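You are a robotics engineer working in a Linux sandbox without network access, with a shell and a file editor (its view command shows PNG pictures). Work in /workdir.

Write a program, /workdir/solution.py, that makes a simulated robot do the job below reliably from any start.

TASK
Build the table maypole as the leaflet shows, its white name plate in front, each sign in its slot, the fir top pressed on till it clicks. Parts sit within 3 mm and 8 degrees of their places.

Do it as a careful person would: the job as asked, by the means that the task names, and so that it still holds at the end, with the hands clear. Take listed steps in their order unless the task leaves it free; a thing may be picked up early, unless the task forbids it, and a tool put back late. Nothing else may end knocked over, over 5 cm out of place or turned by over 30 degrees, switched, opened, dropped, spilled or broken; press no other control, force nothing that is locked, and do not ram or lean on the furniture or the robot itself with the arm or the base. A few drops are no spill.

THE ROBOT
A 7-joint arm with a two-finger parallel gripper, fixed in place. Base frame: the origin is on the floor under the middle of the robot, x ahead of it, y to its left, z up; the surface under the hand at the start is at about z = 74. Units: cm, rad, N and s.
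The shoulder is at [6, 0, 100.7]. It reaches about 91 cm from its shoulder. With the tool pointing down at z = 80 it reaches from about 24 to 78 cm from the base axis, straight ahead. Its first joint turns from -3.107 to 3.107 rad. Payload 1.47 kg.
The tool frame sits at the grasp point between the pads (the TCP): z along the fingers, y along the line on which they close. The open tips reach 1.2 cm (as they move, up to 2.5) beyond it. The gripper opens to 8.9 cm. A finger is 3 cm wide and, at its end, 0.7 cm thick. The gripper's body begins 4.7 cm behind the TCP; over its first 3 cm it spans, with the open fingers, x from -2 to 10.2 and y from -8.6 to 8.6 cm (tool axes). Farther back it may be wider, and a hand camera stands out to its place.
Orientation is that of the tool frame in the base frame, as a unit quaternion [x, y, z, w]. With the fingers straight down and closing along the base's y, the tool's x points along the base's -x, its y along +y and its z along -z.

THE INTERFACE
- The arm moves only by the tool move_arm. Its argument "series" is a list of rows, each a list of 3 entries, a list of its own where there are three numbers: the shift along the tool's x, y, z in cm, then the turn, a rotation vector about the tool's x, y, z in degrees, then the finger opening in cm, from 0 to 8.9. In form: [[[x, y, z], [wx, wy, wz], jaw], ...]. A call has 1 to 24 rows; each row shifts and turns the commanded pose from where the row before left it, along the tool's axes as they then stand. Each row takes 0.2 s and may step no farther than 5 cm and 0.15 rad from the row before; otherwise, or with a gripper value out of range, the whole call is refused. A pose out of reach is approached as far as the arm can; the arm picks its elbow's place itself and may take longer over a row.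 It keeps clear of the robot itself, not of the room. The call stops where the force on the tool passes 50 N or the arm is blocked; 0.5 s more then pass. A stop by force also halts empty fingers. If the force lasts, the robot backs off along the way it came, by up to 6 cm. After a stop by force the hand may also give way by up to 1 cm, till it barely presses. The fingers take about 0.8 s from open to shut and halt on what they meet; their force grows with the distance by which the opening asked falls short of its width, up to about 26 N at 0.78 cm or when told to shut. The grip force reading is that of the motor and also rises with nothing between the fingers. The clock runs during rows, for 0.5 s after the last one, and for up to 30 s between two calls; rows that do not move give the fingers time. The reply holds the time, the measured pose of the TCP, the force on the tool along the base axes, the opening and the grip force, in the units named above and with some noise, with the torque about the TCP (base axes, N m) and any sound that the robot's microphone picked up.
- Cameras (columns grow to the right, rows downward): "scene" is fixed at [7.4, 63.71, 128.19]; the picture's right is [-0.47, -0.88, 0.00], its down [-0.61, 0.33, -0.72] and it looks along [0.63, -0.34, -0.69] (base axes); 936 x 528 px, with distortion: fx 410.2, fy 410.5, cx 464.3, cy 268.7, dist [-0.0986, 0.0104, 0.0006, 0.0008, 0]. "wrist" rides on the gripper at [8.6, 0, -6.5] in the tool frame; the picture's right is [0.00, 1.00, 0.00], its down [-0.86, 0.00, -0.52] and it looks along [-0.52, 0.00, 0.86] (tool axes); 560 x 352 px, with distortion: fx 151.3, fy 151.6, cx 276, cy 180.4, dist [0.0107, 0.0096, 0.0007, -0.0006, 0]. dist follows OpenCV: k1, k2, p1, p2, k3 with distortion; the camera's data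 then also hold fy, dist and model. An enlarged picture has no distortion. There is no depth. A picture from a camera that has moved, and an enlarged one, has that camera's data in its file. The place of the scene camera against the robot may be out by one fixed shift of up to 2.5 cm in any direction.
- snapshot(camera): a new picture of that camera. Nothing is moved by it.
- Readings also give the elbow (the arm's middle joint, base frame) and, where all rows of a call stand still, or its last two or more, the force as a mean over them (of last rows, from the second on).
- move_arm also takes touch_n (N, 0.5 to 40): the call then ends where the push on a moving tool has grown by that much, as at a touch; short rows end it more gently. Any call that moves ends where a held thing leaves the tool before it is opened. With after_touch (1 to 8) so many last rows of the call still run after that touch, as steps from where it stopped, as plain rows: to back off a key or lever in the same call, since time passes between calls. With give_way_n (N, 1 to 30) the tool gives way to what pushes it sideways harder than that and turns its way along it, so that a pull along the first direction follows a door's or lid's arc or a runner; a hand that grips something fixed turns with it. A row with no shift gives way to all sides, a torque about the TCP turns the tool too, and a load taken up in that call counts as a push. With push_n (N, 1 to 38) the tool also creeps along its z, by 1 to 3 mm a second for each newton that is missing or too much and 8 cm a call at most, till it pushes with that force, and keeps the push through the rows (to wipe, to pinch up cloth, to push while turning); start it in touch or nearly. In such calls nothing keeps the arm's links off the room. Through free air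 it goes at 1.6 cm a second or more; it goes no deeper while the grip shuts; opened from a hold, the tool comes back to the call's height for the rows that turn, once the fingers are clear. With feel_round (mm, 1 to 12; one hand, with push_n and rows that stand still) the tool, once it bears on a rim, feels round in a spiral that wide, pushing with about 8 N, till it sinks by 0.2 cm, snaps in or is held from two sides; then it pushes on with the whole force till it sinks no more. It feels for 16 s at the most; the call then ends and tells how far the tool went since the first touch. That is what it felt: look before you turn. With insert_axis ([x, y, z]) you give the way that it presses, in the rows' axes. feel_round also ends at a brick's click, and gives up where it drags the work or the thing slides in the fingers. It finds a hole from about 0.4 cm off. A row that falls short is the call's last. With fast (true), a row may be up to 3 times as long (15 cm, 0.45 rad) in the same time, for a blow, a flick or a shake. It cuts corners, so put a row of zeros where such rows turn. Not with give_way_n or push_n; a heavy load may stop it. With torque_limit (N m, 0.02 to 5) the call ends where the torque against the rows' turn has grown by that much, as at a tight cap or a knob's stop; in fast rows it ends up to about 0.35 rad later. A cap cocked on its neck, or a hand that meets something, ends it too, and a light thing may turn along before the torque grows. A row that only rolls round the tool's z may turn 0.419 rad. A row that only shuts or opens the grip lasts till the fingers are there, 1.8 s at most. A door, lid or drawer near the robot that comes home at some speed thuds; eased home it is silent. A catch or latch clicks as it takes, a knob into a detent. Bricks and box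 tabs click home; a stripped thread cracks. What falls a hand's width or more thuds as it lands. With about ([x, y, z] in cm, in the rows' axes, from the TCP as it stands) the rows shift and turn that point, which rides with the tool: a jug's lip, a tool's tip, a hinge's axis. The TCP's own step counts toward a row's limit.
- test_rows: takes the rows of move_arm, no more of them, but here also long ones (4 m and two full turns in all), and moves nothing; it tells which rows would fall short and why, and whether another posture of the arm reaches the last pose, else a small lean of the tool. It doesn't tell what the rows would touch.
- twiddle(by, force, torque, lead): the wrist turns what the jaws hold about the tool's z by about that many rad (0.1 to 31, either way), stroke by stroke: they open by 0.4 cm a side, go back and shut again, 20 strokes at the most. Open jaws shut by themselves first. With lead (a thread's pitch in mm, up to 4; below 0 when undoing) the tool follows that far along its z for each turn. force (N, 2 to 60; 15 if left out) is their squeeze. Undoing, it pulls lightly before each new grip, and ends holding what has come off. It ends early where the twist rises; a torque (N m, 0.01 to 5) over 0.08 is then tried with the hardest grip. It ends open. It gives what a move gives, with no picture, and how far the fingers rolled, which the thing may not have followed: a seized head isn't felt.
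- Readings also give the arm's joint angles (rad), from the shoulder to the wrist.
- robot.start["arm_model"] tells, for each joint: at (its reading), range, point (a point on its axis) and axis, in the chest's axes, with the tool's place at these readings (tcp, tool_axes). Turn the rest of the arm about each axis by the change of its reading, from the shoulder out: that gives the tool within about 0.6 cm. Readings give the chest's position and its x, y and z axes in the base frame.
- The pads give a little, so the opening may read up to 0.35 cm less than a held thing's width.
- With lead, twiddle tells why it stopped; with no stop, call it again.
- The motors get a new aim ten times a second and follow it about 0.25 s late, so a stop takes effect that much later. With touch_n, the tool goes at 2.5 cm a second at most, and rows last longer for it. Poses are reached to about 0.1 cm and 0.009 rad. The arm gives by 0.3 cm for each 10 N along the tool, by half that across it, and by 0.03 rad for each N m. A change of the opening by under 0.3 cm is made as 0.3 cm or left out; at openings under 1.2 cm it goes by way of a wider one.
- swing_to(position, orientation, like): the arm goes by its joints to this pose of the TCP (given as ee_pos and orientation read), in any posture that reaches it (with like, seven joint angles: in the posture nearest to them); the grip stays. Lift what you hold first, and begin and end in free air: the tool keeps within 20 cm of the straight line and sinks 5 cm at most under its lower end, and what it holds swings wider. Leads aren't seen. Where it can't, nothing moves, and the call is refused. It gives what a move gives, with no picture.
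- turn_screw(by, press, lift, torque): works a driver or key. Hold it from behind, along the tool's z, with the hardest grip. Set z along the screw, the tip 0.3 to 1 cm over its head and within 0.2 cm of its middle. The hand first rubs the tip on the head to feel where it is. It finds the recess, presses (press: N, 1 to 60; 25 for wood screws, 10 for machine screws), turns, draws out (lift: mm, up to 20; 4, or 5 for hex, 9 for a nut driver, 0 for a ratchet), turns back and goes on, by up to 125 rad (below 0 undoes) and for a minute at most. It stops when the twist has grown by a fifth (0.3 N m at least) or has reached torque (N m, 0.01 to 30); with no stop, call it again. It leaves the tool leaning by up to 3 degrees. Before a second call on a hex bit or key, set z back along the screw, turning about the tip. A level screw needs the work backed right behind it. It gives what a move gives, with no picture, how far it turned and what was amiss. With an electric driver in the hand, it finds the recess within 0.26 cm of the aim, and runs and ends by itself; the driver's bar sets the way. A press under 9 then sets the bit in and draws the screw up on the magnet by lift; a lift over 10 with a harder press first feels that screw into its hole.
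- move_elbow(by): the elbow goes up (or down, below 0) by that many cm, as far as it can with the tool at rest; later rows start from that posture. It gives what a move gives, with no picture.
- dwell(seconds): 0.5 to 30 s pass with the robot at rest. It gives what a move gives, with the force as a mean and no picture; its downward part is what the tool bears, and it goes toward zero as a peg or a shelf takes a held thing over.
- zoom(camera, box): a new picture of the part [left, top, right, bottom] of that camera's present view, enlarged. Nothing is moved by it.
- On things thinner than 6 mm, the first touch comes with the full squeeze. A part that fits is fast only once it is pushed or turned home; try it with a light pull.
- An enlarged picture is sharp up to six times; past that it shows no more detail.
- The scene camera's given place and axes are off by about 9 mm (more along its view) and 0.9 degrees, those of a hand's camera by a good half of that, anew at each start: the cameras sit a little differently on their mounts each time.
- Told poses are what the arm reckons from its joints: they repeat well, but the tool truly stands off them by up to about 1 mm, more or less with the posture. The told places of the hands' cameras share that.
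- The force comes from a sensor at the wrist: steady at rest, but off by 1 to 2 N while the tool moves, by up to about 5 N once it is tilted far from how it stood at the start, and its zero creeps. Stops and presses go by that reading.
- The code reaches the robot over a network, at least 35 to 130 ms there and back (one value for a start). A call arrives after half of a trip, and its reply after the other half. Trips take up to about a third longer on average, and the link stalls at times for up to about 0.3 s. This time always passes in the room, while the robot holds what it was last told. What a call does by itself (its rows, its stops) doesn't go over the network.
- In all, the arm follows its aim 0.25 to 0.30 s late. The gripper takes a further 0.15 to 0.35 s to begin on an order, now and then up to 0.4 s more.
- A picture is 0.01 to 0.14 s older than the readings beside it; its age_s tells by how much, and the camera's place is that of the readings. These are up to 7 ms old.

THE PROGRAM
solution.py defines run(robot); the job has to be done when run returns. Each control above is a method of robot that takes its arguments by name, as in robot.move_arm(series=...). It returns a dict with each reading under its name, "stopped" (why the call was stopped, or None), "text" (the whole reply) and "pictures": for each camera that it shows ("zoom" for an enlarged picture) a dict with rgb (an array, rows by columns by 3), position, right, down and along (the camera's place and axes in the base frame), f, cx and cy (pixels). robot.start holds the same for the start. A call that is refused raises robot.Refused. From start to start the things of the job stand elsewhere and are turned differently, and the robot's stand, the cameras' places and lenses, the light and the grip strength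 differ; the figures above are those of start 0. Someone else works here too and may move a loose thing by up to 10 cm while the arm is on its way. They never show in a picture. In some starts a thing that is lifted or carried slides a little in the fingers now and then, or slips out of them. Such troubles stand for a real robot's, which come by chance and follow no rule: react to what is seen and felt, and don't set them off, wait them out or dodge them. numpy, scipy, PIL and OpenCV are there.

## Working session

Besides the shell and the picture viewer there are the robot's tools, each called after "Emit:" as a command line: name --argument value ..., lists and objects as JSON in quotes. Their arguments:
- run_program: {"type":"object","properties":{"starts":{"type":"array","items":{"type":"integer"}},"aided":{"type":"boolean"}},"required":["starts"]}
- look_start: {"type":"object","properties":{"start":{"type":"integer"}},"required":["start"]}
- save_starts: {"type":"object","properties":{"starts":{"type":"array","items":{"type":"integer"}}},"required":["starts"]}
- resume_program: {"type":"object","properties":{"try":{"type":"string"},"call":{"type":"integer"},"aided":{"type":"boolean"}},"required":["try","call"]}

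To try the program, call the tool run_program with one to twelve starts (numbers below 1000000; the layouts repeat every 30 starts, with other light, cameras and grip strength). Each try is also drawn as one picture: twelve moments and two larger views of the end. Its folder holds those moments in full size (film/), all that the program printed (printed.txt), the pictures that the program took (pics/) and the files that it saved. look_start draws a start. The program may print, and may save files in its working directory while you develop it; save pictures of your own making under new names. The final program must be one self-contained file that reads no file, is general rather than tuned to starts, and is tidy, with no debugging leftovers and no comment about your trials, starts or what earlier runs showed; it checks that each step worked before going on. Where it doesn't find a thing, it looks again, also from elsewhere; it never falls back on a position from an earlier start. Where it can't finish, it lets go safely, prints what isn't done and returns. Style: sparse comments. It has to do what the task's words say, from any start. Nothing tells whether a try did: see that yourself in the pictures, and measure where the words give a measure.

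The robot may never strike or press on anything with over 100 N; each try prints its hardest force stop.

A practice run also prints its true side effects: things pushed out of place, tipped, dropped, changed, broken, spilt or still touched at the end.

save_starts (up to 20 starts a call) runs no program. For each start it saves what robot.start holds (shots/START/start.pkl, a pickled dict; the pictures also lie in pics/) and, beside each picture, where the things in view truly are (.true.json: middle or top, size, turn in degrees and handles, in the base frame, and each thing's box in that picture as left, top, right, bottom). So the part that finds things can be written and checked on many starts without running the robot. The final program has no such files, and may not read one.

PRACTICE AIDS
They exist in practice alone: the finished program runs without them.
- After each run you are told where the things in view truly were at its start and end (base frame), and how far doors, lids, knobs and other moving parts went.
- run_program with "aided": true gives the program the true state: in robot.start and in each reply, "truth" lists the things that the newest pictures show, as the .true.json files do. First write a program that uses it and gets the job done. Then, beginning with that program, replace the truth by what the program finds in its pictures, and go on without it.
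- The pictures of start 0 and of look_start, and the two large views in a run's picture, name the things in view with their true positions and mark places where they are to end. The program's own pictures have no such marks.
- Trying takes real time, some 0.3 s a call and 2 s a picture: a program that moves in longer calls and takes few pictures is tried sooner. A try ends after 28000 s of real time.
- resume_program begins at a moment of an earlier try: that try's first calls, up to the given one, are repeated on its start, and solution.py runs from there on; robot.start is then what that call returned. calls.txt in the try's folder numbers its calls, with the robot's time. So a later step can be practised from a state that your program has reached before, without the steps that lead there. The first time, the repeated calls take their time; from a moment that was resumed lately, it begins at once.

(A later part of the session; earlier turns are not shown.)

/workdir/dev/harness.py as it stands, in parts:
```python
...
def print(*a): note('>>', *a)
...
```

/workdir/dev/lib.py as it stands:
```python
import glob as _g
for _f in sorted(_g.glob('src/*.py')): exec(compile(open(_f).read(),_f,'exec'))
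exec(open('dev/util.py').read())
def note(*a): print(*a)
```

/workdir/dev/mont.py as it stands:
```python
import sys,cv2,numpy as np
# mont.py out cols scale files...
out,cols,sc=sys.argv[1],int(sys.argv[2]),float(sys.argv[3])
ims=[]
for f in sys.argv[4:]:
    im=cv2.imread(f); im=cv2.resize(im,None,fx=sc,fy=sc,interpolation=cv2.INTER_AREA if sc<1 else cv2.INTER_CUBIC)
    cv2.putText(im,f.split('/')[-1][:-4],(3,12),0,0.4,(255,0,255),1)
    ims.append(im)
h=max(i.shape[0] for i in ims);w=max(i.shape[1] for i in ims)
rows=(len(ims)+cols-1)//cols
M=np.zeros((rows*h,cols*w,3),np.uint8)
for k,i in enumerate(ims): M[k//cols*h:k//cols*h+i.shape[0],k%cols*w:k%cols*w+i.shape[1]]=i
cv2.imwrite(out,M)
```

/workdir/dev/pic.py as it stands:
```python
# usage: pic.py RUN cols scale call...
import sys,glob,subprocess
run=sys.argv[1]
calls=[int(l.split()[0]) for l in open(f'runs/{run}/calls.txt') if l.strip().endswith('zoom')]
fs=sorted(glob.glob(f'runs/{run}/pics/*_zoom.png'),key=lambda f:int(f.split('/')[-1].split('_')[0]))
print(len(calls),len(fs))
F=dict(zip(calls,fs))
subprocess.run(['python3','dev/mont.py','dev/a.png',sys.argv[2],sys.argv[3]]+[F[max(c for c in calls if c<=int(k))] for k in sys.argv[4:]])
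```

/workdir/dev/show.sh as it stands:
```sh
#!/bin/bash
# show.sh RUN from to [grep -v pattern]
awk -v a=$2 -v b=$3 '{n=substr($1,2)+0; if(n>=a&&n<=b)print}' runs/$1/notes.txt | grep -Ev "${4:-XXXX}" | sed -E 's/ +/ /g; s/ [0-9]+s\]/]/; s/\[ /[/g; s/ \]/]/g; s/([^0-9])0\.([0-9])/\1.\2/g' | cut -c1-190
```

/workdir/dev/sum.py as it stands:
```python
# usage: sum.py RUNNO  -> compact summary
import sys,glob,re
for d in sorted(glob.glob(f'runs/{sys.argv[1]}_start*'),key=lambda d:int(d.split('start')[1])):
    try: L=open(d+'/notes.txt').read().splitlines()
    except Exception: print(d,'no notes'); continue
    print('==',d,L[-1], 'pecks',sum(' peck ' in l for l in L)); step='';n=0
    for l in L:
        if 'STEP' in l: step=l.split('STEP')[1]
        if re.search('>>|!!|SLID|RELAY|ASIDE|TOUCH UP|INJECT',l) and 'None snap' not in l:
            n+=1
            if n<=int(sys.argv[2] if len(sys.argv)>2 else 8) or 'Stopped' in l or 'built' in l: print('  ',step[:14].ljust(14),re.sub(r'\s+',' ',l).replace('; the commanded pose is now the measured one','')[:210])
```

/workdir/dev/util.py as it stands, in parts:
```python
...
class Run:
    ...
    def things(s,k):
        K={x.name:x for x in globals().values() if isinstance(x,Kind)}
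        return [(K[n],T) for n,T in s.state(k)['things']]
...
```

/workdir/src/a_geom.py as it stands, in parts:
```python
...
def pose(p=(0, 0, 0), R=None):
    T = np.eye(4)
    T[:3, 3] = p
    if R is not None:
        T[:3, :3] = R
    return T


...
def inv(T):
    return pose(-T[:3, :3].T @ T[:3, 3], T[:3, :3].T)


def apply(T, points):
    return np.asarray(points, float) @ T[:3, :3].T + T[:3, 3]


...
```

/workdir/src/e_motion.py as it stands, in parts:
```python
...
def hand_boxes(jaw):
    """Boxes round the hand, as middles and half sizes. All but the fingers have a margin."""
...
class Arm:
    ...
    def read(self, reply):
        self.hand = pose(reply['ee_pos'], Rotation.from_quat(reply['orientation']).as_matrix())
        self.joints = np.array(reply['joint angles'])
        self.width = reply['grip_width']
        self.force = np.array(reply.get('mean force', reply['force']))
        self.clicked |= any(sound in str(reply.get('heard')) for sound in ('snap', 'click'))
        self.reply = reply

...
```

Emit:
run_program --starts '[6,15,17,18,19,20,21,23]' --aided true

```text
start 6: the program ran to its end; ended at 1242 s after 927 calls; force stops 0; side effects: none; picture: runs/019_start6/film.png
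truly, at the start (base frame, cm): striped pole section middle [60.7, 33.6, 78.2], turned -107.0 degrees; long cross arm middle [38.5, 66.2, 74.6], turned -55.0 degrees; short cross arm middle [38.6, 46.5, 74.6], turned -171.0 degrees; blue stein sign middle [41.3, 14.1, 77.0], turned -110.0 degrees; yellow skep sign middle [37.6, 22.7, 77.0], turned -110.0 degrees; white heart sign middle [38.9, 7.7, 77.0], turned -110.0 degrees; green fir sign middle [32.9, 9.9, 77.0], turned -110.0 degrees; red bell sign middle [35.3, 16.3, 77.0], turned -110.0 degrees; black flower sign middle [43.6, 20.5, 77.0], turned -110.0 degrees; large wreath middle [57.0, 18.5, 75.4], turned 163.0 degrees; small wreath middle [75.0, -8.9, 75.4], turned 145.0 degrees; little fir top middle [58.2, 8.1, 76.8], turned -54.0 degrees; sign holder middle [38.3, 15.2, 74.8], turned -110.0 degrees
truly, at the end (base frame, cm): striped pole section middle [49.0, 36.0, 87.3], turned -180.0 degrees; long cross arm middle [49.0, 36.0, 82.5], turned -90.0 degrees; striped pole section middle [49.0, 36.0, 80.6], turned 91.0 degrees; short cross arm middle [49.0, 36.0, 89.2], turned 90.0 degrees; striped pole tip middle [49.0, 35.9, 96.0], turned 179.0 degrees; blue stein sign middle [49.0, 44.9, 84.5], turned -90.0 degrees; yellow skep sign middle [49.0, 40.6, 84.5], turned -89.0 degrees; white heart sign middle [49.1, 31.4, 84.5], turned -91.0 degrees; green fir sign middle [49.0, 27.0, 84.5], turned -91.0 degrees; red bell sign middle [49.0, 40.6, 91.2], turned -89.0 degrees; black flower sign middle [49.0, 31.4, 91.2], turned -91.0 degrees; large wreath middle [49.1, 36.0, 96.7], turned -180.0 degrees; small wreath middle [49.0, 36.0, 99.5], turned -180.0 degrees; little fir top middle [49.0, 35.9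, 103.8], turned -20.0 degrees

start 15: the program ran to its end; ended at 1131 s after 842 calls; force stops 0; side effects: none; picture: runs/019_start15/film.png
truly, at the start (base frame, cm): striped pole section middle [4.8, 47.7, 78.2], turned 28.0 degrees; long cross arm middle [-1.3, 61.5, 74.6], turned -102.0 degrees; short cross arm middle [13.4, 48.2, 74.6], turned -123.0 degrees; striped pole tip middle [18.8, 64.3, 81.4], turned -37.0 degrees; blue stein sign middle [42.2, 24.0, 77.0], turned -27.0 degrees; yellow skep sign middle [33.3, 21.3, 77.0], turned -27.0 degrees; white heart sign middle [48.3, 21.0, 77.0], turned -27.0 degrees; green fir sign middle [45.4, 15.2, 77.0], turned -27.0 degrees; red bell sign middle [39.3, 18.3, 77.0], turned -27.0 degrees; black flower sign middle [36.1, 27.0, 77.0], turned -27.0 degrees; large wreath middle [56.5, 37.0, 75.4], turned -129.0 degrees; small wreath middle [54.7, 10.4, 75.4], turned -133.0 degrees; little fir top middle [64.0, 25.1, 76.8], turned -70.0 degrees; sign holder middle [40.8, 21.1, 74.8], turned -27.0 degrees; maypole foot middle [26.9, 42.4, 76.1], turned -45.0 degrees
truly, at the end (base frame, cm): striped pole section middle [26.9, 42.5, 87.3], turned -44.0 degrees; long cross arm middle [26.9, 42.5, 82.5], turned -44.0 degrees; striped pole section middle [26.9, 42.5, 80.6], turned 135.0 degrees; short cross arm middle [26.9, 42.5, 89.2], turned -44.0 degrees; striped pole tip middle [26.9, 42.5, 96.0], turned -42.0 degrees; blue stein sign middle [20.5, 48.8, 84.5], turned -43.0 degrees; yellow skep sign middle [23.6, 45.7, 84.5], turned -43.0 degrees; white heart sign middle [30.1, 39.3, 84.5], turned -44.0 degrees; green fir sign middle [33.4, 36.2, 84.5], turned -44.0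 degrees; red bell sign middle [23.6, 45.6, 91.2], turned -43.0 degrees; black flower sign middle [30.2, 39.3, 91.2], turned -45.0 degrees; large wreath middle [26.9, 42.6, 96.7], turned -134.0 degrees; small wreath middle [26.9, 42.6, 99.5], turned -45.0 degrees; little fir top middle [26.9, 42.5, 103.8], turned -28.0 degrees

start 17: the program ran to its end; ended at 1056 s after 772 calls; force stops 0; side effects: none; picture: runs/019_start17/film.png
truly, at the start (base frame, cm): striped pole section middle [-1.0, 58.7, 78.2], turned 7.0 degrees; long cross arm middle [4.8, 57.2, 74.6], turned 141.0 degrees; striped pole section middle [3.9, 49.7, 78.2], turned -151.0 degrees; short cross arm middle [11.5, 80.3, 74.6], turned -59.0 degrees; striped pole tip middle [14.7, 62.4, 81.4], turned -62.0 degrees; blue stein sign middle [50.0, 21.9, 77.0], turned -48.0 degrees; yellow skep sign middle [40.7, 22.7, 77.0], turned -48.0 degrees; white heart sign middle [54.5, 16.8, 77.0], turned -48.0 degrees; green fir sign middle [49.7, 12.6, 77.0], turned -48.0 degrees; red bell sign middle [45.2, 17.6, 77.0], turned -48.0 degrees; black flower sign middle [45.5, 27.0, 77.0], turned -48.0 degrees; large wreath middle [58.0, 28.7, 75.4], turned -12.0 degrees; small wreath middle [75.6, 24.3, 75.4], turned -179.0 degrees; little fir top middle [70.5, 30.2, 76.8], turned -74.0 degrees; sign holder middle [47.6, 19.8, 74.8], turned -48.0 degrees; maypole foot middle [30.4, 46.0, 76.1], turned -45.0 degrees
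truly, at the end (base frame, cm): striped pole section middle [30.4, 46.0, 80.6], turned -45.0 degrees; long cross arm middle [30.4, 46.0, 82.5], turned 135.0 degrees; striped pole section middle [30.5, 46.0, 87.3], turned 136.0 degrees; short cross arm middle [30.4, 46.0, 89.2], turned -44.0 degrees; striped pole tip middle [30.5, 46.0, 96.0], turned -130.0 degrees; blue stein sign middle [24.0, 52.3, 84.5], turned -44.0 degrees; yellow skep sign middle [27.2, 49.2, 84.5], turned -43.0 degrees; white heart sign middle [33.7, 42.8, 84.5], turned -45.0 degrees; green fir sign middle [36.8, 39.7, 84.5], turned -44.0 degrees; red bell sign middle [27.2, 49.1, 91.2], turned -44.0 degrees; black flower sign middle [33.7, 42.8, 91.2], turned -46.0 degrees; large wreath middle [30.4, 46.0, 96.7], turned 41.0 degrees; small wreath middle [30.5, 46.0, 99.5], turned -139.0 degrees; little fir top middle [30.5, 46.0, 103.8], turned -33.0 degrees

start 18: the program ran to its end; ended at 1064 s after 794 calls; force stops 0; side effects: none; picture: runs/019_start18/film.png
truly, at the start (base frame, cm): striped pole section middle [17.5, 40.2, 78.2], turned 165.0 degrees; long cross arm middle [7.8, 50.5, 74.6], turned -26.0 degrees; striped pole section middle [6.2, 44.6, 75.1], turned 154.0 degrees; short cross arm middle [35.8, 62.4, 74.6], turned -41.0 degrees; striped pole tip middle [23.7, 60.7, 81.4], turned -63.0 degrees; blue stein sign middle [54.4, 13.7, 77.0], turned -44.0 degrees; yellow skep sign middle [45.1, 13.9, 77.0], turned -44.0 degrees; white heart sign middle [59.3, 9.0, 77.0], turned -44.0 degrees; green fir sign middle [54.8, 4.4, 77.0], turned -44.0 degrees; red bell sign middle [49.9, 9.2, 77.0], turned -44.0 degrees; black flower sign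 middle [49.5, 18.5, 77.0], turned -44.0 degrees; large wreath middle [56.4, 30.6, 75.4], turned 84.0 degrees; small wreath middle [34.7, 24.3, 75.4], turned -22.0 degrees; little fir top middle [67.8, 26.8, 75.3], turned 11.0 degrees; peg board middle [23.7, 60.7, 75.2], turned -63.0 degrees; maypole foot middle [37.5, 38.9, 76.1], turned -45.0 degrees
truly, at the end (base frame, cm): striped pole section middle [37.5, 38.9, 87.3], turned 135.0 degrees; long cross arm middle [37.5, 39.0, 82.5], turned -45.0 degrees; striped pole section middle [37.5, 38.9, 80.6], turned -135.0 degrees; short cross arm middle [37.5, 38.9, 89.2], turned -44.0 degrees; striped pole tip middle [37.6, 38.9, 96.0], turned -45.0 degrees; blue stein sign middle [31.2, 45.4, 84.5], turned -46.0 degrees; yellow skep sign middle [34.2, 42.2, 84.5], turned -44.0 degrees; white heart sign middle [40.7, 35.7, 84.5], turned -46.0 degrees; green fir sign middle [43.8, 32.6, 84.5], turned -45.0 degrees; red bell sign middle [34.2, 42.1, 91.2], turned -42.0 degrees; black flower sign middle [40.8, 35.7, 91.2], turned -45.0 degrees; large wreath middle [37.6, 38.9, 96.7], turned 135.0 degrees; small wreath middle [37.6, 38.9, 99.5], turned 45.0 degrees; little fir top middle [37.6, 38.9, 103.8], turned 121.0 degrees

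start 19: the program ran to its end; ended at 1287 s after 978 calls; force stops 0; side effects: none; picture: runs/019_start19/film.png
truly, at the start (base frame, cm): striped pole section middle [28.1, 71.6, 78.2], turned -70.0 degrees; long cross arm middle [23.0, 34.4, 74.6], turned 144.0 degrees; striped pole section middle [20.7, 52.5, 78.2], turned 152.0 degrees; short cross arm middle [7.1, 53.6, 74.6], turned -60.0 degrees; striped pole tip middle [19.7, 69.1, 81.4], turned -47.0 degrees; blue stein sign middle [51.4, 25.6, 77.0], turned -45.0 degrees; yellow skep sign middle [42.1, 25.9, 77.0], turned -45.0 degrees; white heart sign middle [56.3, 20.8, 77.0], turned -45.0 degrees; green fir sign middle [51.7, 16.3, 77.0], turned -45.0 degrees; red bell sign middle [46.9, 21.1, 77.0], turned -45.0 degrees; black flower sign middle [46.6, 30.4, 77.0], turned -45.0 degrees; large wreath middle [53.5, 46.7, 75.4], turned -139.0 degrees; small wreath middle [35.7, 18.7, 75.4], turned 11.0 degrees; little fir top middle [63.1, 30.1, 75.3], turned -85.0 degrees; maypole foot middle [30.4, 46.0, 76.1], turned -45.0 degrees; sign holder middle [49.2, 23.4, 74.8], turned -45.0 degrees
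truly, at the end (base frame, cm): striped pole section middle [30.4, 45.9, 80.6], turned -134.0 degrees; long cross arm middle [30.4, 46.0, 82.5], turned 134.0 degrees; striped pole section middle [30.4, 45.9, 87.3], turned 46.0 degrees; short cross arm middle [30.4, 45.9, 89.2], turned -44.0 degrees; striped pole tip middle [30.5, 45.9, 96.0], turned -45.0 degrees; blue stein sign middle [31.6, 54.7, 74.3], turned -69.0 degrees; yellow skep sign middle [30.1, 60.6, 74.3], turned 171.0 degrees; white heart sign middle [33.7, 42.6, 84.5], turned -46.0 degrees; green fir sign middle [48.0, 48.6, 74.3], turned 104.0 degrees; red bell sign middle [27.2, 49.1, 91.2], turned -45.0 degrees; black flower sign middle [33.7, 42.7, 91.2], turned -44.0 degrees; large wreath middle [30.5, 45.9, 96.7], turned -139.0 degrees; small wreath middle [30.5, 45.9, 99.5], turned 45.0 degrees; little fir top middle [30.5, 45.9, 103.8], turned -27.0 degrees

start 20: the program ran to its end; ended at 1220 s after 864 calls; force stops 0; side effects: none; picture: runs/019_start20/film.png
truly, at the start (base frame, cm): striped pole section middle [38.3, 48.5, 78.2], turned 71.0 degrees; long cross arm middle [22.9, 38.8, 74.6], turned 151.0 degrees; striped pole section middle [26.2, 60.7, 78.2], turned -170.0 degrees; short cross arm middle [32.2, 74.6, 74.6], turned -52.0 degrees; striped pole tip middle [32.0, 65.3, 81.4], turned -44.0 degrees; blue stein sign middle [57.3, 22.5, 77.0], turned -25.0 degrees; yellow skep sign middle [48.4, 19.6, 77.0], turned -25.0 degrees; white heart sign middle [63.4, 19.7, 77.0], turned -25.0 degrees; green fir sign middle [60.7, 13.9, 77.0], turned -25.0 degrees; red bell sign middle [54.6, 16.7, 77.0], turned -25.0 degrees; black flower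 sign middle [51.1, 25.4, 77.0], turned -25.0 degrees; large wreath middle [67.4, 37.7, 75.4], turned -107.0 degrees; small wreath middle [73.6, 9.6, 75.4], turned 19.0 degrees; little fir top middle [82.3, 12.7, 76.8], turned -19.0 degrees; sign holder middle [55.9, 19.6, 74.8], turned -25.0 degrees; maypole foot middle [44.5, 38.9, 76.1], turned -45.0 degrees
truly, at the end (base frame, cm): striped pole section middle [44.5, 38.9, 87.3], turned 45.0 degrees; long cross arm middle [44.5, 38.9, 82.5], turned -45.0 degrees; striped pole section middle [44.5, 38.9, 80.6], turned -135.0 degrees; short cross arm middle [44.5, 38.8, 89.2], turned -46.0 degrees; striped pole tip middle [44.5, 38.9, 96.0], turned -44.0 degrees; blue stein sign middle [38.2, 45.3, 84.5], turned -45.0 degrees; yellow skep sign middle [41.3, 42.1, 84.5], turned -45.0 degrees; white heart sign middle [47.8, 35.6, 84.5], turned -46.0 degrees; green fir sign middle [50.9, 32.5, 84.5], turned -44.0 degrees; red bell sign middle [41.3, 42.1, 91.2], turned -45.0 degrees; black flower sign middle [47.8, 35.6, 91.2], turned 135.0 degrees; large wreath middle [44.6, 38.9, 96.7], turned -132.0 degrees; small wreath middle [44.5, 38.8, 99.5], turned 45.0 degrees; little fir top middle [44.5, 38.9, 103.8], turned 14.0 degrees

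start 21: the program ran to its end; ended at 1042 s after 787 calls; force stops 0; side effects: none; picture: runs/019_start21/film.png
truly, at the start (base frame, cm): striped pole section middle [13.8, 66.8, 78.2], turned 9.0 degrees; long cross arm middle [5.9, 60.0, 74.6], turned -17.0 degrees; striped pole section middle [40.6, 60.1, 78.2], turned -168.0 degrees; short cross arm middle [29.1, 50.1, 74.6], turned 5.0 degrees; striped pole tip middle [28.8, 69.1, 81.4], turned -58.0 degrees; blue stein sign middle [58.6, 19.1, 77.0], turned -36.0 degrees; yellow skep sign middle [49.4, 17.9, 77.0], turned -36.0 degrees; white heart sign middle [64.1, 15.1, 77.0], turned -36.0 degrees; green fir sign middle [60.4, 10.0, 77.0], turned -36.0 degrees; red bell sign middle [54.9, 13.9, 77.0], turned -36.0 degrees; black flower sign middle [53.1, 23.1, 77.0], turned -36.0 degrees; large wreath middle [58.5, 39.5, 75.4], turned -69.0 degrees; small wreath middle [80.3, 19.8, 75.4], turned -83.0 degrees; little fir top middle [75.2, 33.7, 76.8], turned -27.0 degrees; sign holder middle [56.7, 16.5, 74.8], turned -36.0 degrees; maypole foot middle [41.0, 42.4, 76.1], turned -45.0 degrees
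truly, at the end (base frame, cm): striped pole section middle [41.0, 42.4, 87.3], turned -46.0 degrees; long cross arm middle [41.0, 42.4, 82.5], turned -45.0 degrees; striped pole section middle [41.0, 42.4, 80.6], turned 136.0 degrees; short cross arm middle [40.9, 42.4, 89.2], turned -44.0 degrees; striped pole tip middle [41.0, 42.4, 96.0], turned -45.0 degrees; blue stein sign middle [34.6, 48.7, 84.5], turned -47.0 degrees; yellow skep sign middle [37.7, 45.6, 84.5], turned -44.0 degrees; white heart sign middle [44.3, 39.2, 84.5], turned -45.0 degrees; green fir sign middle [47.4, 36.1, 84.5], turned -45.0 degrees; red bell sign middle [37.7, 45.7, 91.2], turned -45.0 degrees; black flower sign middle [44.2, 39.3, 91.2], turned -43.0 degrees; large wreath middle [41.0, 42.4, 96.7], turned -45.0 degrees; small wreath middle [41.0, 42.4, 99.5], turned -47.0 degrees; little fir top middle [41.0, 42.4, 103.8], turned -7.0 degrees

start 23: the program ran to its end; ended at 1073 s after 774 calls; force stops 0; side effects: none; picture: runs/019_start23/film.png
truly, at the start (base frame, cm): striped pole section middle [6.4, 57.6, 78.2], turned 35.0 degrees; long cross arm middle [17.9, 49.3, 74.6], turned 36.0 degrees; striped pole section middle [24.7, 79.1, 78.2], turned -153.0 degrees; short cross arm middle [14.2, 67.2, 74.6], turned -50.0 degrees; striped pole tip middle [26.3, 64.1, 81.4], turned -44.0 degrees; blue stein sign middle [50.4, 27.9, 77.0], turned -76.0 degrees; yellow skep sign middle [42.6, 33.0, 77.0], turned -76.0 degrees; white heart sign middle [52.0, 21.3, 77.0], turned -76.0 degrees; green fir sign middle [45.8, 19.8, 77.0], turned -76.0 degrees; red bell sign middle [44.2, 26.4, 77.0], turned -76.0 degrees; black flower sign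 middle [48.8, 34.5, 77.0], turned -76.0 degrees; large wreath middle [25.1, 31.2, 75.4], turned -16.0 degrees; small wreath middle [50.1, 46.2, 75.4], turned -107.0 degrees; little fir top middle [62.9, 33.8, 75.3], turned 18.0 degrees
truly, at the end (base frame, cm): striped pole section middle [33.9, 42.4, 87.3], turned -44.0 degrees; long cross arm middle [34.0, 42.4, 82.5], turned 135.0 degrees; striped pole section middle [33.9, 42.4, 80.6], turned 46.0 degrees; short cross arm middle [33.9, 42.4, 89.2], turned -46.0 degrees; striped pole tip middle [33.9, 42.4, 96.0], turned -44.0 degrees; blue stein sign middle [27.7, 48.8, 84.5], turned -45.0 degrees; yellow skep sign middle [30.7, 45.6, 84.5], turned -44.0 degrees; white heart sign middle [37.2, 39.1, 84.5], turned -46.0 degrees; green fir sign middle [40.3, 36.0, 84.5], turned -45.0 degrees; red bell sign middle [30.7, 45.7, 91.2], turned -45.0 degrees; black flower sign middle [37.1, 39.2, 91.2], turned -45.0 degrees; large wreath middle [33.9, 42.4, 96.7], turned -46.0 degrees; small wreath middle [34.0, 42.4, 99.5], turned -135.0 degrees; little fir top middle [33.9, 42.4, 103.8], turned 106.0 degrees
```

```bash
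cd /workdir && python3 dev/sum.py 019 10 | cut -c1-170; grep -h " tab " runs/019*/notes.txt | awk '{print $4,$5}' | sort -n | tr '\n' ';'
```

```text
== runs/019_start6 [927 1242s] cpu 137 pecks 31
    pole section  [53 92s] RELAY [73.01 6.12 74.02] 0.0
    pole tip      [561 763s] in hand pole tip 0.70 [52.77 68.97 84.82] lean 2 yaw -89.9 err [-0.13 0.07 0.32] yaw -90.0 tilt 0 SLID [0.64 0.69 0.7 ] (0.14 0.07 -0.33|0.0 
    pole tip      [731 959s] TOUCH UP (np.float64(-4.799999999999999), 0, 0.7)
    small wreath  [839 1117s] TOUCH UP (0, 0, 2.4)
    fir top       [926 1238s] >> The maypole is built.
== runs/019_start15 [842 1131s] cpu 130 pecks 20
    pole tip      [576 764s] in hand pole tip 0.79 [ 26.96 42.44 101.15] lean 0 yaw -45.2 err [ 0.06 -0.06 -0.15] yaw -21.0 tilt 0 SLID [0.78 0.79 0.76] (-0.00 0.02 -0.22
    pole tip      [576 764s] >> Trying again: the pole tip slid in the fingers
    small wreath  [746 998s] TOUCH UP (0, 0, 2.4)
    fir top       [841 1127s] >> The maypole is built.
== runs/019_start17 [772 1056s] cpu 126 pecks 21
    blue stein si [249 350s] in hand blue stein sign 0.74 [23.99 52.33 88.19] lean 0 yaw -44.2 err [ 0.09 -0.07 -0.01] yaw -44.0 tilt 0 SLID [0.61 0.74] (0.00 0.00 0.55|-
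    blue stein si [249 350s] >> Trying again: the blue stein sign slid in the fingers
    pole tip      [519 697s] in hand pole tip 0.78 [ 30.45 45.98 101.33] lean 1 yaw -134.5 err [ 0.05 -0.02 0.13] yaw -98.0 tilt 1 SLID [0.77 0.75 0.78] (0.12 -0.01 -0.43
    pole tip      [519 697s] >> Trying again: the pole tip slid in the fingers
    fir top       [771 1052s] >> The maypole is built.
== runs/019_start18 [794 1064s] cpu 136 pecks 14
    short cross a [385 512s] !! move_arm stopped in row 4: the held thing left the tool None [38.16, 58.53, 86.49] 0.0
    short cross a [385 512s] >> Trying again: the arm was stopped on its way
    short cross a [403 538s] >> Trying again: the fingers met something at the short cross arm
    short cross a [438 584s] in hand short cross arm 0.84 [37.63 38.85 94.75] lean 0 yaw 135.0 err [ 0.03 -0.05 -0.05] yaw -45.0 tilt 0 SLID [0.79 0.84 0.79] (-0.01 0.00 
    short cross a [438 584s] >> Trying again: the short cross arm slid in the fingers
    large wreath  [640 849s] TOUCH UP (0, 0, 2.4)
    fir top       [729 960s] in hand fir top 0.69 [67.8 26.69 78.23] lean 112 yaw -168.2 err [-0. -0.11 -0.07] yaw 9.0 tilt 113 SLID [0.64 0.6 0.68] (-0.13 -0.00 0.18|0.4
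    fir top       [792 1059s] >> The maypole is built.
== runs/019_start19 [978 1287s] cpu 163 pecks 36
    long cross ar [103 163s] >> Trying again: the fingers met something at the long cross arm
    pole section  [353 504s] !! move_arm None thud, thud [20.69, 52.55, 79.67] 4.6
    pole section  [362 517s] in hand pole section 0.60 [20.64 52.7 93.33] lean 1 yaw 137.4 err [-0.26 0.1 -0.07] yaw 149.0 tilt 1 SLID [0.25 0.59 0.24] (0.41 0.03 0.81|0.
    pole section  [568 733s] >> Trying again: the pole section does not find its seat
    pole section  [570 736s] ASIDE [27.77 28.96 73.9 ] 0.0
    fir top       [977 1283s] >> The maypole is built.
== runs/019_start20 [864 1220s] cpu 155 pecks 14
    short cross a [462 665s] RELAY [20.47 48.69 74.05] 0.0
    fir top       [863 1215s] >> The maypole is built.
== runs/019_start21 [787 1042s] cpu 133 pecks 14
    pole tip      [537 698s] TOUCH UP (np.float64(-9.2), 0, 0.7)
    pole tip      [562 735s] TOUCH UP (np.float64(-4.799999999999999), 0, 0.7)
    large wreath  [633 835s] TOUCH UP (0, 0, 2.4)
    small wreath  [698 920s] TOUCH UP (0, 0, 2.4)
    fir top       [786 1038s] >> The maypole is built.
== runs/019_start23 [774 1072s] cpu 138 pecks 14
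    pole section  [94 152s] TOUCH UP (0, 0, 7.2)
    yellow skep s [162 239s] RELAY [12.3 45.69 74.23] 0.8639417465922169
    fir top       [717 983s] in hand fir top 0.68 [62.86 33.73 78.2 ] lean 112 yaw 163.8 err [ 0.06 -0.07 -0. ] yaw 19.0 tilt 112 SLID [0.56 0.59 0.68] (-0.07 0.04 0.29|0
    fir top       [772 1067s] >> The maypole is built.
0.04 0.14;0.05 0.01;0.07 0.0;0.08 0.0;0.09 0.0;0.1 0.01;0.1 0.01;0.1 0.02;0.11 0.0;0.11 0.0;0.11 0.01;0.11 0.03;0.12 0.0;0.13 0.01;0.13 0.02;0.14 0.0;0.65 0.06;0.73 0.09;0.8 0.02;0.81 0.23;0.81 0.24;0.81 0.42;0.82 0.24;0.83 0.2;0.83 0.24;0.84 0.3;0.85 0.11;0.85 0.14;0.85 0.27;0.85 0.31;0.86 0.29;0.87 0.08;0.87 0.33;0.87 0.37;0.87 0.4;0.88 0.29;0.88 0.33;0.9 0.04;0.9 0.32;0.9 0.38;0.9 0.39;0.9 0.4;0.91 0.24;0.91 0.36;0.94 0.49;0.95 0.1;0.95 0.42;0.96 0.19;
```

```bash
cd /workdir && dev/show.sh 019_start19 92 112 | cut -c1-150; dev/show.sh 019_start19 335 380 | cut -c1-150; cat > dev/calls.py <<'E'
exec(open('dev/lib.py').read())
R=Run(sys.argv[1]); pat=sys.argv[4] if len(sys.argv)>4 else 'XX'
np.set_printoptions(precision=2)
for k in range(int(sys.argv[2]),int(sys.argv[3])+1):
    n,kw,o,st=R.log[k]
    if n!='zoom': print(k,n[:5],len(kw.get('series',[])),kw.get('touch_n',''),o.get('ee_pos'),'w',o.get('grip_width'),'F',o.get('force'),(o.get('stopped') or '')[:18], 'z',Rotation.from_quat(o['orientation']).as_matrix()[:,2], 'q',np.array(o['joint angles']), *[(t['centre'],t['yaw'],t['tilt']) for t in (o.get('truth') or []) if pat in t['name']])
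E
python3 dev/calls.py 019_start19 340 362 long;  python3 dev/calls.py 019_start19 98 104 long
```

```text
[93] inspect pole section .55 [30.53 45.91 80.31] lean 0 yaw 137.4 err [.13 -.09 -.29] yaw -135.0 tilt 0 .54 free (-.01 -.00 -.02|.0 .4 .2)
[93] off seat [.12 .04 -.23] .1 skew -1.8
[93] STEP long cross arm
[98] inspect long cross arm .91 [23.18 34.41 74.48] lean 0 yaw 145.0 err [.18 .01 -.12] yaw 144.0 tilt 0 .91 free (.00 .00 .07|.8 -.5 .0)
[98] grip .33 2.0 4.4 tilt 0 yaw .0
[102] take long cross arm .89 [23.18 34.41 74.48] lean 0 yaw 145.0 err [.18 .01 -.12] yaw 144.0 tilt 0 (-.14 .04 .00|-.0 -.0 .0)
[103] >> Trying again: the fingers met something at the long cross arm
[109] NOT THERE long cross arm .23 [23.04 34.45 74.48] lean 0 yaw 145.0 err [9.14 -3.35 -.12] yaw 145.0 tilt 0
[335] tab .11 .01
[336] down [.02 .04 -.07] [-.6 .2 .4]
[342] inspect green fir sign .74 [36.82 39.55 84.43] lean 0 yaw -44.7 err [.02 .05 -.07] yaw -45.0 tilt 0 .74 free (.05 -.02 -.05|-1.0 -1.0 1.4)
[342] off seat [-0. .09 -.03] .3 skew .4
[342] STEP pole section
[347] inspect pole section .64 [20.65 52.52 78.13] lean 0 yaw 137.4 err [-.05 .02 -.07] yaw 152.0 tilt 0 .62 free (.01 -.00 .05|.5 -.1 4.4)
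[347] grip 2.79 2.2 4.6 tilt -15 yaw 27.0
[352] take pole section .66 [20.65 52.52 78.13] lean 0 yaw 137.4 err [-.05 .02 -.07] yaw 152.0 tilt 0 (-.03 .13 -.00|-.0 -.0 .0)
[353] !! move_arm None thud, thud [20.69, 52.55, 79.67] 4.6
[355] take pole section .54 [20.62 52.65 78.13] lean 0 yaw 137.4 err [-.08 .15 -.07] yaw 152.0 tilt 0 (.00 -.01 .00|.0 -.0 .0)
[362] in hand pole section .60 [20.64 52.7 93.33] lean 1 yaw 137.4 err [-.26 .1 -.07] yaw 149.0 tilt 1 SLID [.25 .59 .24] (.41 .03 .81|.5 -.4 -.1)
[369] mate (.11 -.18 .00|.0 -.0 .0) .52 [-3. 4. 1.] [0. -3. -0.]
[372] in hand pole section .67 [30.56 45.75 91.96] lean 0 yaw -44.3 err [.16 -.15 -.04] yaw -32.0 tilt 0 [.67 .63 .58] (-.00 .00 .00|-.0 -.0 .0)
[378] peck [-.24 -.01 .17] .13 [-.2 0. 1.1]
341 move_ 4  [25.18, 41.16, 93.02] w 1.99 F [0.2, 0.1, 0.3]  z [ 0.11 -0.11 -0.99] q [ 0.92  0.04  0.28  2.1  -0.18  1.08  2.08] ([30.5, 45.9, 82.5], 135.0, 0)
343 move_ 4  [14.63, 51.15, 87.59] w 1.99 F [-0.1, -0.4, 0.4]  z [ 0.02 -0.02 -1.  ] q [ 1.06  0.29  0.38  1.96 -0.16  0.93  2.3 ] ([30.5, 45.9, 82.5], 135.0, 0)
344 swing 0  [14.55, 51.06, 87.53] w 1.99 F [-0.1, -0.1, 0.3]  z [ 0.02 -0.02 -1.  ] q [ 1.34  0.27  0.08  1.97 -0.05  0.92  2.23] ([30.5, 45.9, 82.5], 135.0, 0)
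346 move_ 6  [16.58, 59.09, 86.7] w 1.99 F [-0.1, 0.0, 0.4]  z [ 0.12 -0.   -0.99] q [ 1.35  0.53  0.1   1.63 -0.21  0.99  1.58] ([30.5, 45.9, 82.5], 135.0, 0)
348 move_ 1  [16.56, 59.09, 86.73] w 4.6 F [-0.1, -0.1, 0.4]  z [ 0.12  0.   -0.99] q [ 1.35  0.52  0.1   1.63 -0.21  0.99  1.58] ([30.5, 45.9, 82.5], 135.0, 0)
349 move_ 11  [18.71, 55.8, 96.52] w 4.6 F [-0.1, -0.1, 0.6]  z [ 0.19 -0.03 -0.98] q [ 1.15  0.37  0.33  1.6  -0.33  1.23  0.15] ([30.5, 45.9, 82.5], 135.0, 0)
350 swing 0  [18.6, 55.86, 96.37] w 4.6 F [0.2, 0.0, 0.5]  z [ 0.19 -0.04 -0.98] q [ 1.39  0.35  0.04  1.6  -0.22  1.21  0.09] ([30.5, 45.9, 82.5], 135.0, 0)
351 move_ 11  [20.78, 52.43, 88.07] w 4.6 F [0.3, -0.1, 0.2]  z [ 0.25 -0.07 -0.97] q [ 1.2   0.36  0.22  1.84 -0.4   1.02 -1.25] ([30.5, 45.9, 82.5], 135.0, 0)
353 move_ 9 6 [20.69, 52.55, 79.67] w 4.6 F [-0.2, 0.4, 0.5]  z [ 0.25 -0.07 -0.97] q [ 1.24  0.5   0.16  1.89 -0.46  0.84 -1.17] ([30.3, 46.1, 82.6], 134.0, 7)
354 move_ 1  [20.68, 52.63, 79.7] w 4.6 F [0.1, 0.1, 0.4]  z [ 0.25 -0.07 -0.97] q [ 1.24  0.51  0.16  1.88 -0.46  0.84 -1.17] ([30.4, 45.9, 82.5], 135.0, 0)
356 move_ 1 6 [20.73, 52.54, 79.7] w 4.6 F [-0.1, -0.1, 0.6]  z [ 0.25 -0.07 -0.97] q [ 1.24  0.5   0.16  1.89 -0.46  0.83 -1.17] ([30.4, 45.9, 82.5], 135.0, 0)
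357 move_ 1  [20.66, 52.62, 79.72] w 4.6 F [0.0, -0.1, 0.7]  z [ 0.25 -0.07 -0.97] q [ 1.24  0.51  0.16  1.88 -0.46  0.84 -1.17] ([30.4, 45.9, 82.5], 135.0, 0)
358 move_ 1  [20.67, 52.62, 79.6] w 4.6 F [0.1, 0.2, 0.5]  z [ 0.25 -0.07 -0.97] q [ 1.24  0.51  0.16  1.88 -0.46  0.83 -1.17] ([30.4, 45.9, 82.5], 135.0, 0)
359 move_ 1  [20.67, 52.62, 79.61] w 2.15 F [0.2, 0.2, 0.7]  z [ 0.25 -0.07 -0.97] q [ 1.24  0.51  0.16  1.88 -0.46  0.83 -1.17] ([30.4, 45.9, 82.5], 135.0, 0)
360 move_ 24 15 [20.77, 52.65, 91.35] w 2.11 F [0.2, 0.1, 0.1]  z [ 0.25 -0.07 -0.97] q [ 1.2   0.33  0.22  1.79 -0.37  1.09 -1.28] ([30.3, 45.9, 82.5], 135.0, 0)
361 move_ 9 15 [20.87, 52.6, 95.69] w 2.11 F [0.3, 0.1, 0.3]  z [ 0.25 -0.07 -0.97] q [ 1.19  0.29  0.23  1.72 -0.35  1.2  -1.31] ([30.3, 45.9, 82.5], 135.0, 0)
99 move_ 1  [10.44, 25.61, 91.31] w 4.41 F [0.5, 0.4, 0.1]  z [ 0.2  -0.03 -0.98] q [ 1.5  -0.69  0.06  2.8  -0.19  1.07  1.8 ] ([23.0, 34.4, 74.6], 144.0, 0)
100 move_ 21  [23.15, 34.42, 82.51] w 4.41 F [0.2, -0.1, -0.1]  z [-0. -0. -1.] q [ 1.86 -0.04 -0.76  2.54 -0.05  0.64 -1.38] ([23.0, 34.4, 74.6], 144.0, 0)
101 swing 0  [23.16, 34.39, 82.52] w 4.41 F [0.5, -0.1, 0.0]  z [-0.  0. -1.] q [ 1.21 -0.04 -0.1   2.54 -0.01  0.64 -1.42] ([23.0, 34.4, 74.6], 144.0, 0)
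103 move_ 6 6 [23.15, 34.46, 77.52] w 4.41 F [0.6, -0.4, 1.3] stopped in row 6:  z [-0.  0. -1.] q [ 1.2   0.11 -0.09  2.56  0.02  0.47 -1.44] ([13.9, 37.8, 74.6], 145.0, 0)
104 move_ 7 15 [23.12, 34.42, 80.57] w 4.41 F [0.8, 0.3, -0.2]  z [-0.  0. -1.] q [ 1.19  0.02 -0.08  2.55  0.01  0.57 -1.43] ([13.9, 37.8, 74.6], 145.0, 0)
```

```bash
cd /workdir && cat > /tmp/a.py <<'E'
exec(open('dev/lib.py').read())
R=Run('019_start19')
o=R.log[353][2]; H=pose(o['ee_pos'],Rotation.from_quat(o['orientation']).as_matrix()); print(H[:3,:3])
mid,half=hand_boxes(4.6)
for i,(K,T) in enumerate(R.things(352)):
    p=apply(inv(H)@T,K.shape.cloud); d=(np.abs(p[:,None]-mid)-half).max(2)
    if d.min()<2.5:
        for b in np.argsort(d.min(0))[:3]: print(K.name,'box',b,round(d[:,b].min(),2),p[d[:,b].argmin()])
for k in (351,353,354): print([(t['name'][:5],t['centre'],t['tilt']) for t in R.log[k][2]['truth'] if 'sign' in t['name'] and t['name'][:3] in('blu','yel','whi','gre')])
E
python3 /tmp/a.py; python3 dev/pic.py 019_start19 2 1 352 355
```

```text
[[-0.932  0.266  0.246]
 [ 0.256  0.964 -0.071]
 [-0.257 -0.003 -0.967]]
blue stein sign box 10 0.43 [-3.035  1.049 -4.192]
blue stein sign box 4 1.09 [-2.991  1.206 -3.69 ]
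blue stein sign box 11 1.19 [-4.822  0.348 -6.008]
pole section box 5 1.17 [ 0.271 -1.126  0.227]
pole section box 8 1.17 [ 0.271 -1.126  0.227]
pole section box 7 1.17 [ 0.271 -1.126  0.227]
long cross arm box 4 0.47 [-2.367  1.85  -1.935]
long cross arm box 3 0.68 [-2.15   1.621 -1.616]
long cross arm box 10 1.61 [-1.905  0.628 -2.895]
[('blue ', [24.0, 52.3, 84.5], 0), ('yello', [27.2, 49.1, 84.5], 0), ('white', [33.8, 42.7, 84.5], 0), ('green', [36.8, 39.5, 84.5], 0)]
[('blue ', [23.8, 54.0, 83.9], 48), ('yello', [27.5, 56.3, 77.8], 137), ('white', [33.4, 43.1, 85.1], 6), ('green', [49.3, 48.2, 75.7], 110)]
[('blue ', [28.9, 55.9, 77.7], 5), ('yello', [28.3, 60.0, 75.7], 89), ('white', [33.6, 42.6, 84.5], 1), ('green', [48.7, 48.2, 75.1], 107)]
220 220
```

View /workdir/dev/a.png

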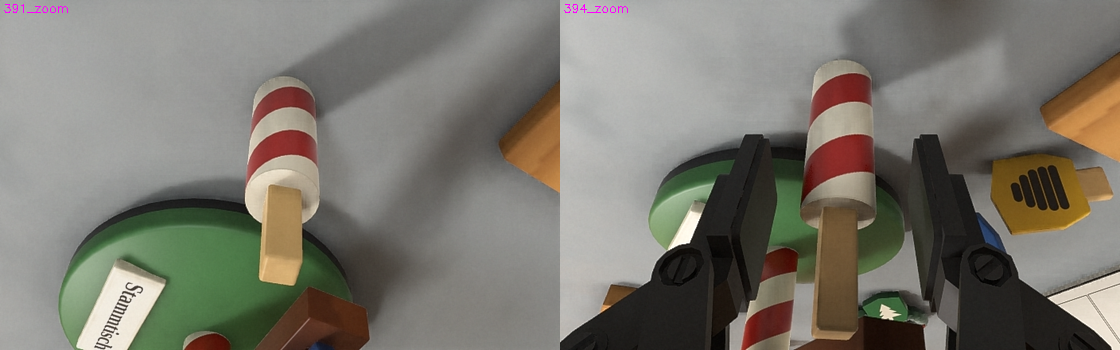

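```bash
cd /workdir && dev/show.sh 019_start15 515 640 'take|tab' | cut -c1-140; echo; dev/show.sh 019_start17 480 560 'take' | cut -c1-140
```

```text
[516] inspect pole tip .79 [18.72 64.37 81.36] lean 0 yaw -36.8 err [-.08 .07 -.04] yaw -37.0 tilt 0 .76 free (.05 -.03 .34|.1 -.6 14.8)
[516] grip .0 1.0 3.4 tilt 0 yaw 115.6
[533] in hand pole tip .75 [18.93 64.3 84.43] lean 0 yaw -36.8 err [.13 -0. -.07] yaw -37.0 tilt 0 [.75 .72 .66] (-.01 .02 -.04|.0 -.1 -.0)
[537] mate (.05 -.00 -.00|.0 -.0 .0) .75 [-0. 3. 0.] [0. -3. 0.]
[540] in hand pole tip .86 [26.98 42.46 100.86] lean 0 yaw -44.8 err [.08 -.04 -.04] yaw -45.0 tilt 0 [.86 .82 .71] (.00 -.00 -.02|-.0 .1 .0
[549] peck [.04 .05 -.7] -.32 [.4 0. .4]
[550] down [.04 .04 -.07] [.2 -.1 .3]
[556] inspect pole tip .73 [27.14 42.53 95.68] lean 1 yaw -68.2 err [.24 .03 -.32] yaw -44.0 tilt 0 .64 free (-.00 -.00 .00|.0 .0 .0)
[556] off seat [-.06 .01 -.4] 1.5 skew 23.5
[556] grip .03 1.0 3.4 tilt 0 yaw 109.4
[569] in hand pole tip .78 [26.97 42.43 101.63] lean 1 yaw -68.2 err [.07 -.07 -.37] yaw -44.0 tilt 1 [.78 .77 .77] (.00 .01 -.01|.0 .0 -.0)
[573] mate (-.01 .02 -.00|.0 -.0 -.0) .74 [-0. 4. 0.] [-0. -4. -0.]
[576] in hand pole tip .79 [26.96 42.44 101.15] lean 0 yaw -45.2 err [.06 -.06 -.15] yaw -21.0 tilt 0 SLID [.78 .79 .76] (-.00 .02 -.22|-.0 
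[576] >> Trying again: the pole tip slid in the fingers
[579] in hand pole tip .83 [26.99 42.48 102.13] lean 0 yaw -45.2 err [.09 -.02 -.07] yaw -21.0 tilt 0 [.83 .78 .77] (.00 -.00 -.01|-.0 .1 .0
[583] mate (-.01 .00 .00|-.1 .0 .0) .77 [-0. 3. 0.] [-0. -4. -0.]
[586] in hand pole tip .84 [26.91 42.49 100.88] lean 0 yaw -45.1 err [.11 -.01 -.12] yaw -21.0 tilt 0 [.84 .79 .76] (-.00 -.00 -.01|-.0 .0 .
[591] peck [-.05 -.03 -.25] -.25 [.4 -.1 1.1]
[601] peck [.02 -.05 -.24] -.26 [.4 0. 1.]
[603] in hand pole tip .84 [27.03 42.54 98.23] lean 0 yaw -44.6 err [.03 -.06 -.17] yaw -20.0 tilt 0 [.84 .8 .77] (.00 .00 -.00|-.0 .2 .0)
[610] peck [-.02 .15 -.15] -.14 [.5 .3 1.3]
[620] peck [.05 .13 -.16] -.17 [.7 .3 1.]
[622] in hand pole tip .83 [27.15 42.6 98.3] lean 0 yaw -57.4 err [.05 -0. -.1] yaw -32.0 tilt 0 [.83 .79 .75] (.00 -.00 -.00|.0 .1 -.0)
[631] peck [-.05 .12 -.15] -.17 [.9 -.1 1.2]
[638] peck [-0. .02 -.72] -.34 [.9 .2 .1]
[639] down [-.02 .04 -.02] [1. .2 .4]

[485] peck [-.05 0. -.65] -.21 [.3 -.1 -.2]
[486] tab .8 .02
[487] down [-.05 .01 -.03] [.3 0. 0.]
[493] inspect black flower sign .65 [33.76 42.7 91.3] lean 0 yaw -45.0 err [-.04 -.1 .1] yaw -46.0 tilt 0 .63 free (-.02 .01 .00|-1.3 -1.5 1
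[493] off seat [-.03 .04 .08] .0 skew .5
[493] STEP pole tip
[499] inspect pole tip .73 [14.65 62.52 81.18] lean 2 yaw -97.2 err [-.05 .12 -.22] yaw -62.0 tilt 0 .68 free (.00 .00 -.00|.0 .0 .0)
[499] grip .03 1.0 3.4 tilt 0 yaw 179.3
[511] in hand pole tip .76 [14.81 62.29 84.24] lean 2 yaw -97.3 err [.01 -.11 -.26] yaw -61.0 tilt 1 [.76 .75 .71] (.00 -.00 .00|-.0 .1 .0)
[516] mate (-.02 -.01 .00|-.0 -.0 .0) .76 [-0. 3. -0.] [-0. -4. -0.]
[519] in hand pole tip .78 [30.45 45.98 101.33] lean 1 yaw -134.5 err [.05 -.02 .13] yaw -98.0 tilt 1 SLID [.77 .75 .78] (.12 -.01 -.43|-.1 
[519] >> Trying again: the pole tip slid in the fingers
[522] in hand pole tip .87 [30.44 45.96 102.44] lean 1 yaw -134.5 err [.04 .06 .14] yaw -98.0 tilt 1 [.87 .83 .8] (-.00 -.00 .00|-.0 -.0 -.0
[526] mate (-.00 .00 .00|.0 -.1 -.0) .75 [-0. 3. -0.] [-0. -4. -0.]
[529] in hand pole tip .85 [30.31 45.81 100.97] lean 0 yaw -134.5 err [.01 .01 .17] yaw -98.0 tilt 0 [.85 .81 .78] (.00 .00 .01|-.0 .0 .0)
[537] peck [-.19 .09 .05] .04 [.2 .2 1.]
[543] peck [-.06 .1 .05] .04 [.1 0. 1.]
[545] in hand pole tip .86 [30.65 45.9 98.25] lean 0 yaw -135.0 err [.05 -0. .15] yaw -98.0 tilt 0 [.86 .82 .73] (-.00 -.00 .00|-.0 .0 .0)
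[554] peck [-.07 .07 -.04] -.04 [.2 .1 .7]
[560] peck [-.01 .01 -.04] -.04 [.5 .1 .7]
```

```bash
cd /workdir && dev/show.sh 019_start6 545 740 'XX' | cut -c1-135 | awk 'NR<16 || NR>32'; python3 dev/calls.py 019_start6 556 561 tip | cut -c1-200; dev/show.sh 019_start23 155 163 | cut -c1-140; dev/show.sh 019_start20 455 463 | cut -c1-140
```

```text
[546] inspect pole tip .83 [52.83 69.07 81.43] lean 0 yaw -90.0 err [.03 .17 .03] yaw -90.0 tilt 0 .83 free (-.07 .00 .13|.1 .0 1.9)
[546] grip 2.18 1.0 3.4 tilt 37 yaw 145.9
[550] take pole tip .81 [52.83 69.07 81.43] lean 0 yaw -90.0 err [.03 .17 .03] yaw -90.0 tilt 0 (-.07 -.03 .00|.0 .0 -.0)
[557] take pole tip .69 [52.76 69.04 81.43] lean 0 yaw -90.0 err [-.04 .14 .03] yaw -90.0 tilt 0 (-.00 -.02 .00|.0 -.0 -.0)
[561] in hand pole tip .70 [52.77 68.97 84.82] lean 2 yaw -89.9 err [-.13 .07 .32] yaw -90.0 tilt 0 SLID [.64 .69 .7] (.14 .07 -.33|.0 
[569] mate (-.01 -.03 .00|.1 .0 .0) .69 [-3. 7. -0.] [0. -7. 0.]
[572] in hand pole tip .77 [49.06 36.01 100.82] lean 0 yaw -179.8 err [-.14 .11 .22] yaw -180.0 tilt 2 [.77 .73 .69] (.00 .00 -.01|-.0 
[576] peck [-.05 -.09 .2] .2 [-1.7 0. 1.5]
[586] peck [-.09 -.22 .2] .2 [-1.5 .3 1.3]
[588] in hand pole tip .77 [49.15 36.33 98.27] lean 0 yaw 179.7 err [-.15 .13 .17] yaw 180.0 tilt 2 [.77 .73 .68] (-.00 -.00 .00|-.0 -.
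[594] peck [-.01 -.06 .19] .19 [-1.4 .1 1.4]
[600] peck [-.04 -.07 .2] .19 [-1.6 .2 1.3]
[602] in hand pole tip .76 [49.13 36.12 98.26] lean 0 yaw 167.3 err [-.17 .12 .26] yaw 167.0 tilt 2 [.76 .72 .67] (-.00 .01 -.00|-.0 -.
[607] peck [-.05 -.13 .2] .21 [-1.6 .4 1.6]
[614] peck [.11 -.16 .18] .22 [-1.7 .1 1.2]
[711] peck [-.01 -.03 -.8] -.33 [-1.3 -.2 0.]
[712] down [.01 -.06 .23] [-1.8 0. 3.8]
[713] down [.04 -.14 .18] [-2.5 -.1 8.2]
[714] down [.1 -.17 .16] [-2.8 .2 10.3]
[721] inspect pole tip .85 [49.09 35.99 96.05] lean 0 yaw -168.3 err [.09 .09 .05] yaw -179.0 tilt 0 .84 free (-.00 .01 -.01|.2 .1 -1.4
[721] off seat [.09 .08 -.02] .1 skew -11.7
[726] inspect long cross arm .81 [49.06 36.16 82.6] lean 0 yaw 90.6 err [.06 .16 .1] yaw -90.0 tilt 0 .81 free (.00 -.00 -.00|.0 1.1 .0
[731] inspect short cross arm .86 [49.05 36.1 89.23] lean 0 yaw -87.9 err [.05 .1 .03] yaw 92.0 tilt 0 .85 free (.00 -.01 .00|.2 .3 .0)
[731] TOUCH UP (np.float64(-4.799999999999999), 0, .7)
[736] take short cross arm .89 [49.05 36.1 89.23] lean 0 yaw -87.9 err [.05 .1 .03] yaw 92.0 tilt 0 (-.05 -.01 .00|.0 -.0 -.1)
[739] take short cross arm .90 [48.99 36.09 89.23] lean 0 yaw -88.0 err [-.01 .09 .03] yaw 92.0 tilt 0 (.00 .00 -.00|-.0 .0 .0)
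556 move_ 1  [52.68, 68.91, 83.84] w 3.41 F [-1.4, 0.2, 0.3]  z [ 0.34  0.51 -0.79] q [ 0.97  1.11  0.01  0.99 -0.01  0.39  0.  ] ([52.8, 68.9, 81.4], -90.0, 0)
558 move_ 1 6 [52.68, 68.92, 83.84] w 3.41 F [-1.4, 0.4, 0.2]  z [ 0.34  0.51 -0.79] q [ 0.97  1.11  0.01  0.99 -0.01  0.39  0.  ] ([52.8, 68.9, 81.4], -90.0, 0)
559 move_ 1  [52.7, 68.93, 83.86] w 0.99 F [-1.4, -0.1, 0.2]  z [ 0.34  0.51 -0.79] q [ 0.97  1.11  0.01  0.99 -0.01  0.39  0.  ] ([52.8, 68.9, 81.5], -90.0, 0)
560 move_ 7 15 [52.7, 68.98, 86.89] w 0.99 F [-1.3, 0.2, 0.0]  z [ 0.34  0.51 -0.79] q [ 0.97  1.06  0.01  0.98 -0.01  0.44  0.  ] ([52.8, 68.9, 84.5], -90.0, 0)
[158] inspect long cross arm .73 [33.79 42.43 82.46] lean 0 yaw 135.3 err [-.11 .03 -.04] yaw 135.0 tilt 0 .74 free (.01 .00 -.01|.8 -.8 .0)
[158] off seat [-.15 -.1 .02] .1 skew -.2
[158] STEP yellow skep sign
[162] inspect yellow skep sign .69 [42.58 32.86 76.98] lean 0 yaw -76.2 err [-.02 -.14 -.02] yaw -76.0 tilt 0 .70 free (.03 .05 .03|1.6 -.7 
[162] RELAY [12.3 45.69 74.23] .8639417465922169
[455] candidates short cross arm .92 [34. 73.6 74.7]
[462] inspect short cross arm .89 [34.03 73.62 74.63] lean 0 yaw 126.0 err [-.07 .02 .03] yaw -54.0 tilt 0 .88 free (.01 -.02 .11|.5 -.8 -.0
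[462] RELAY [20.47 48.69 74.05] .0
```

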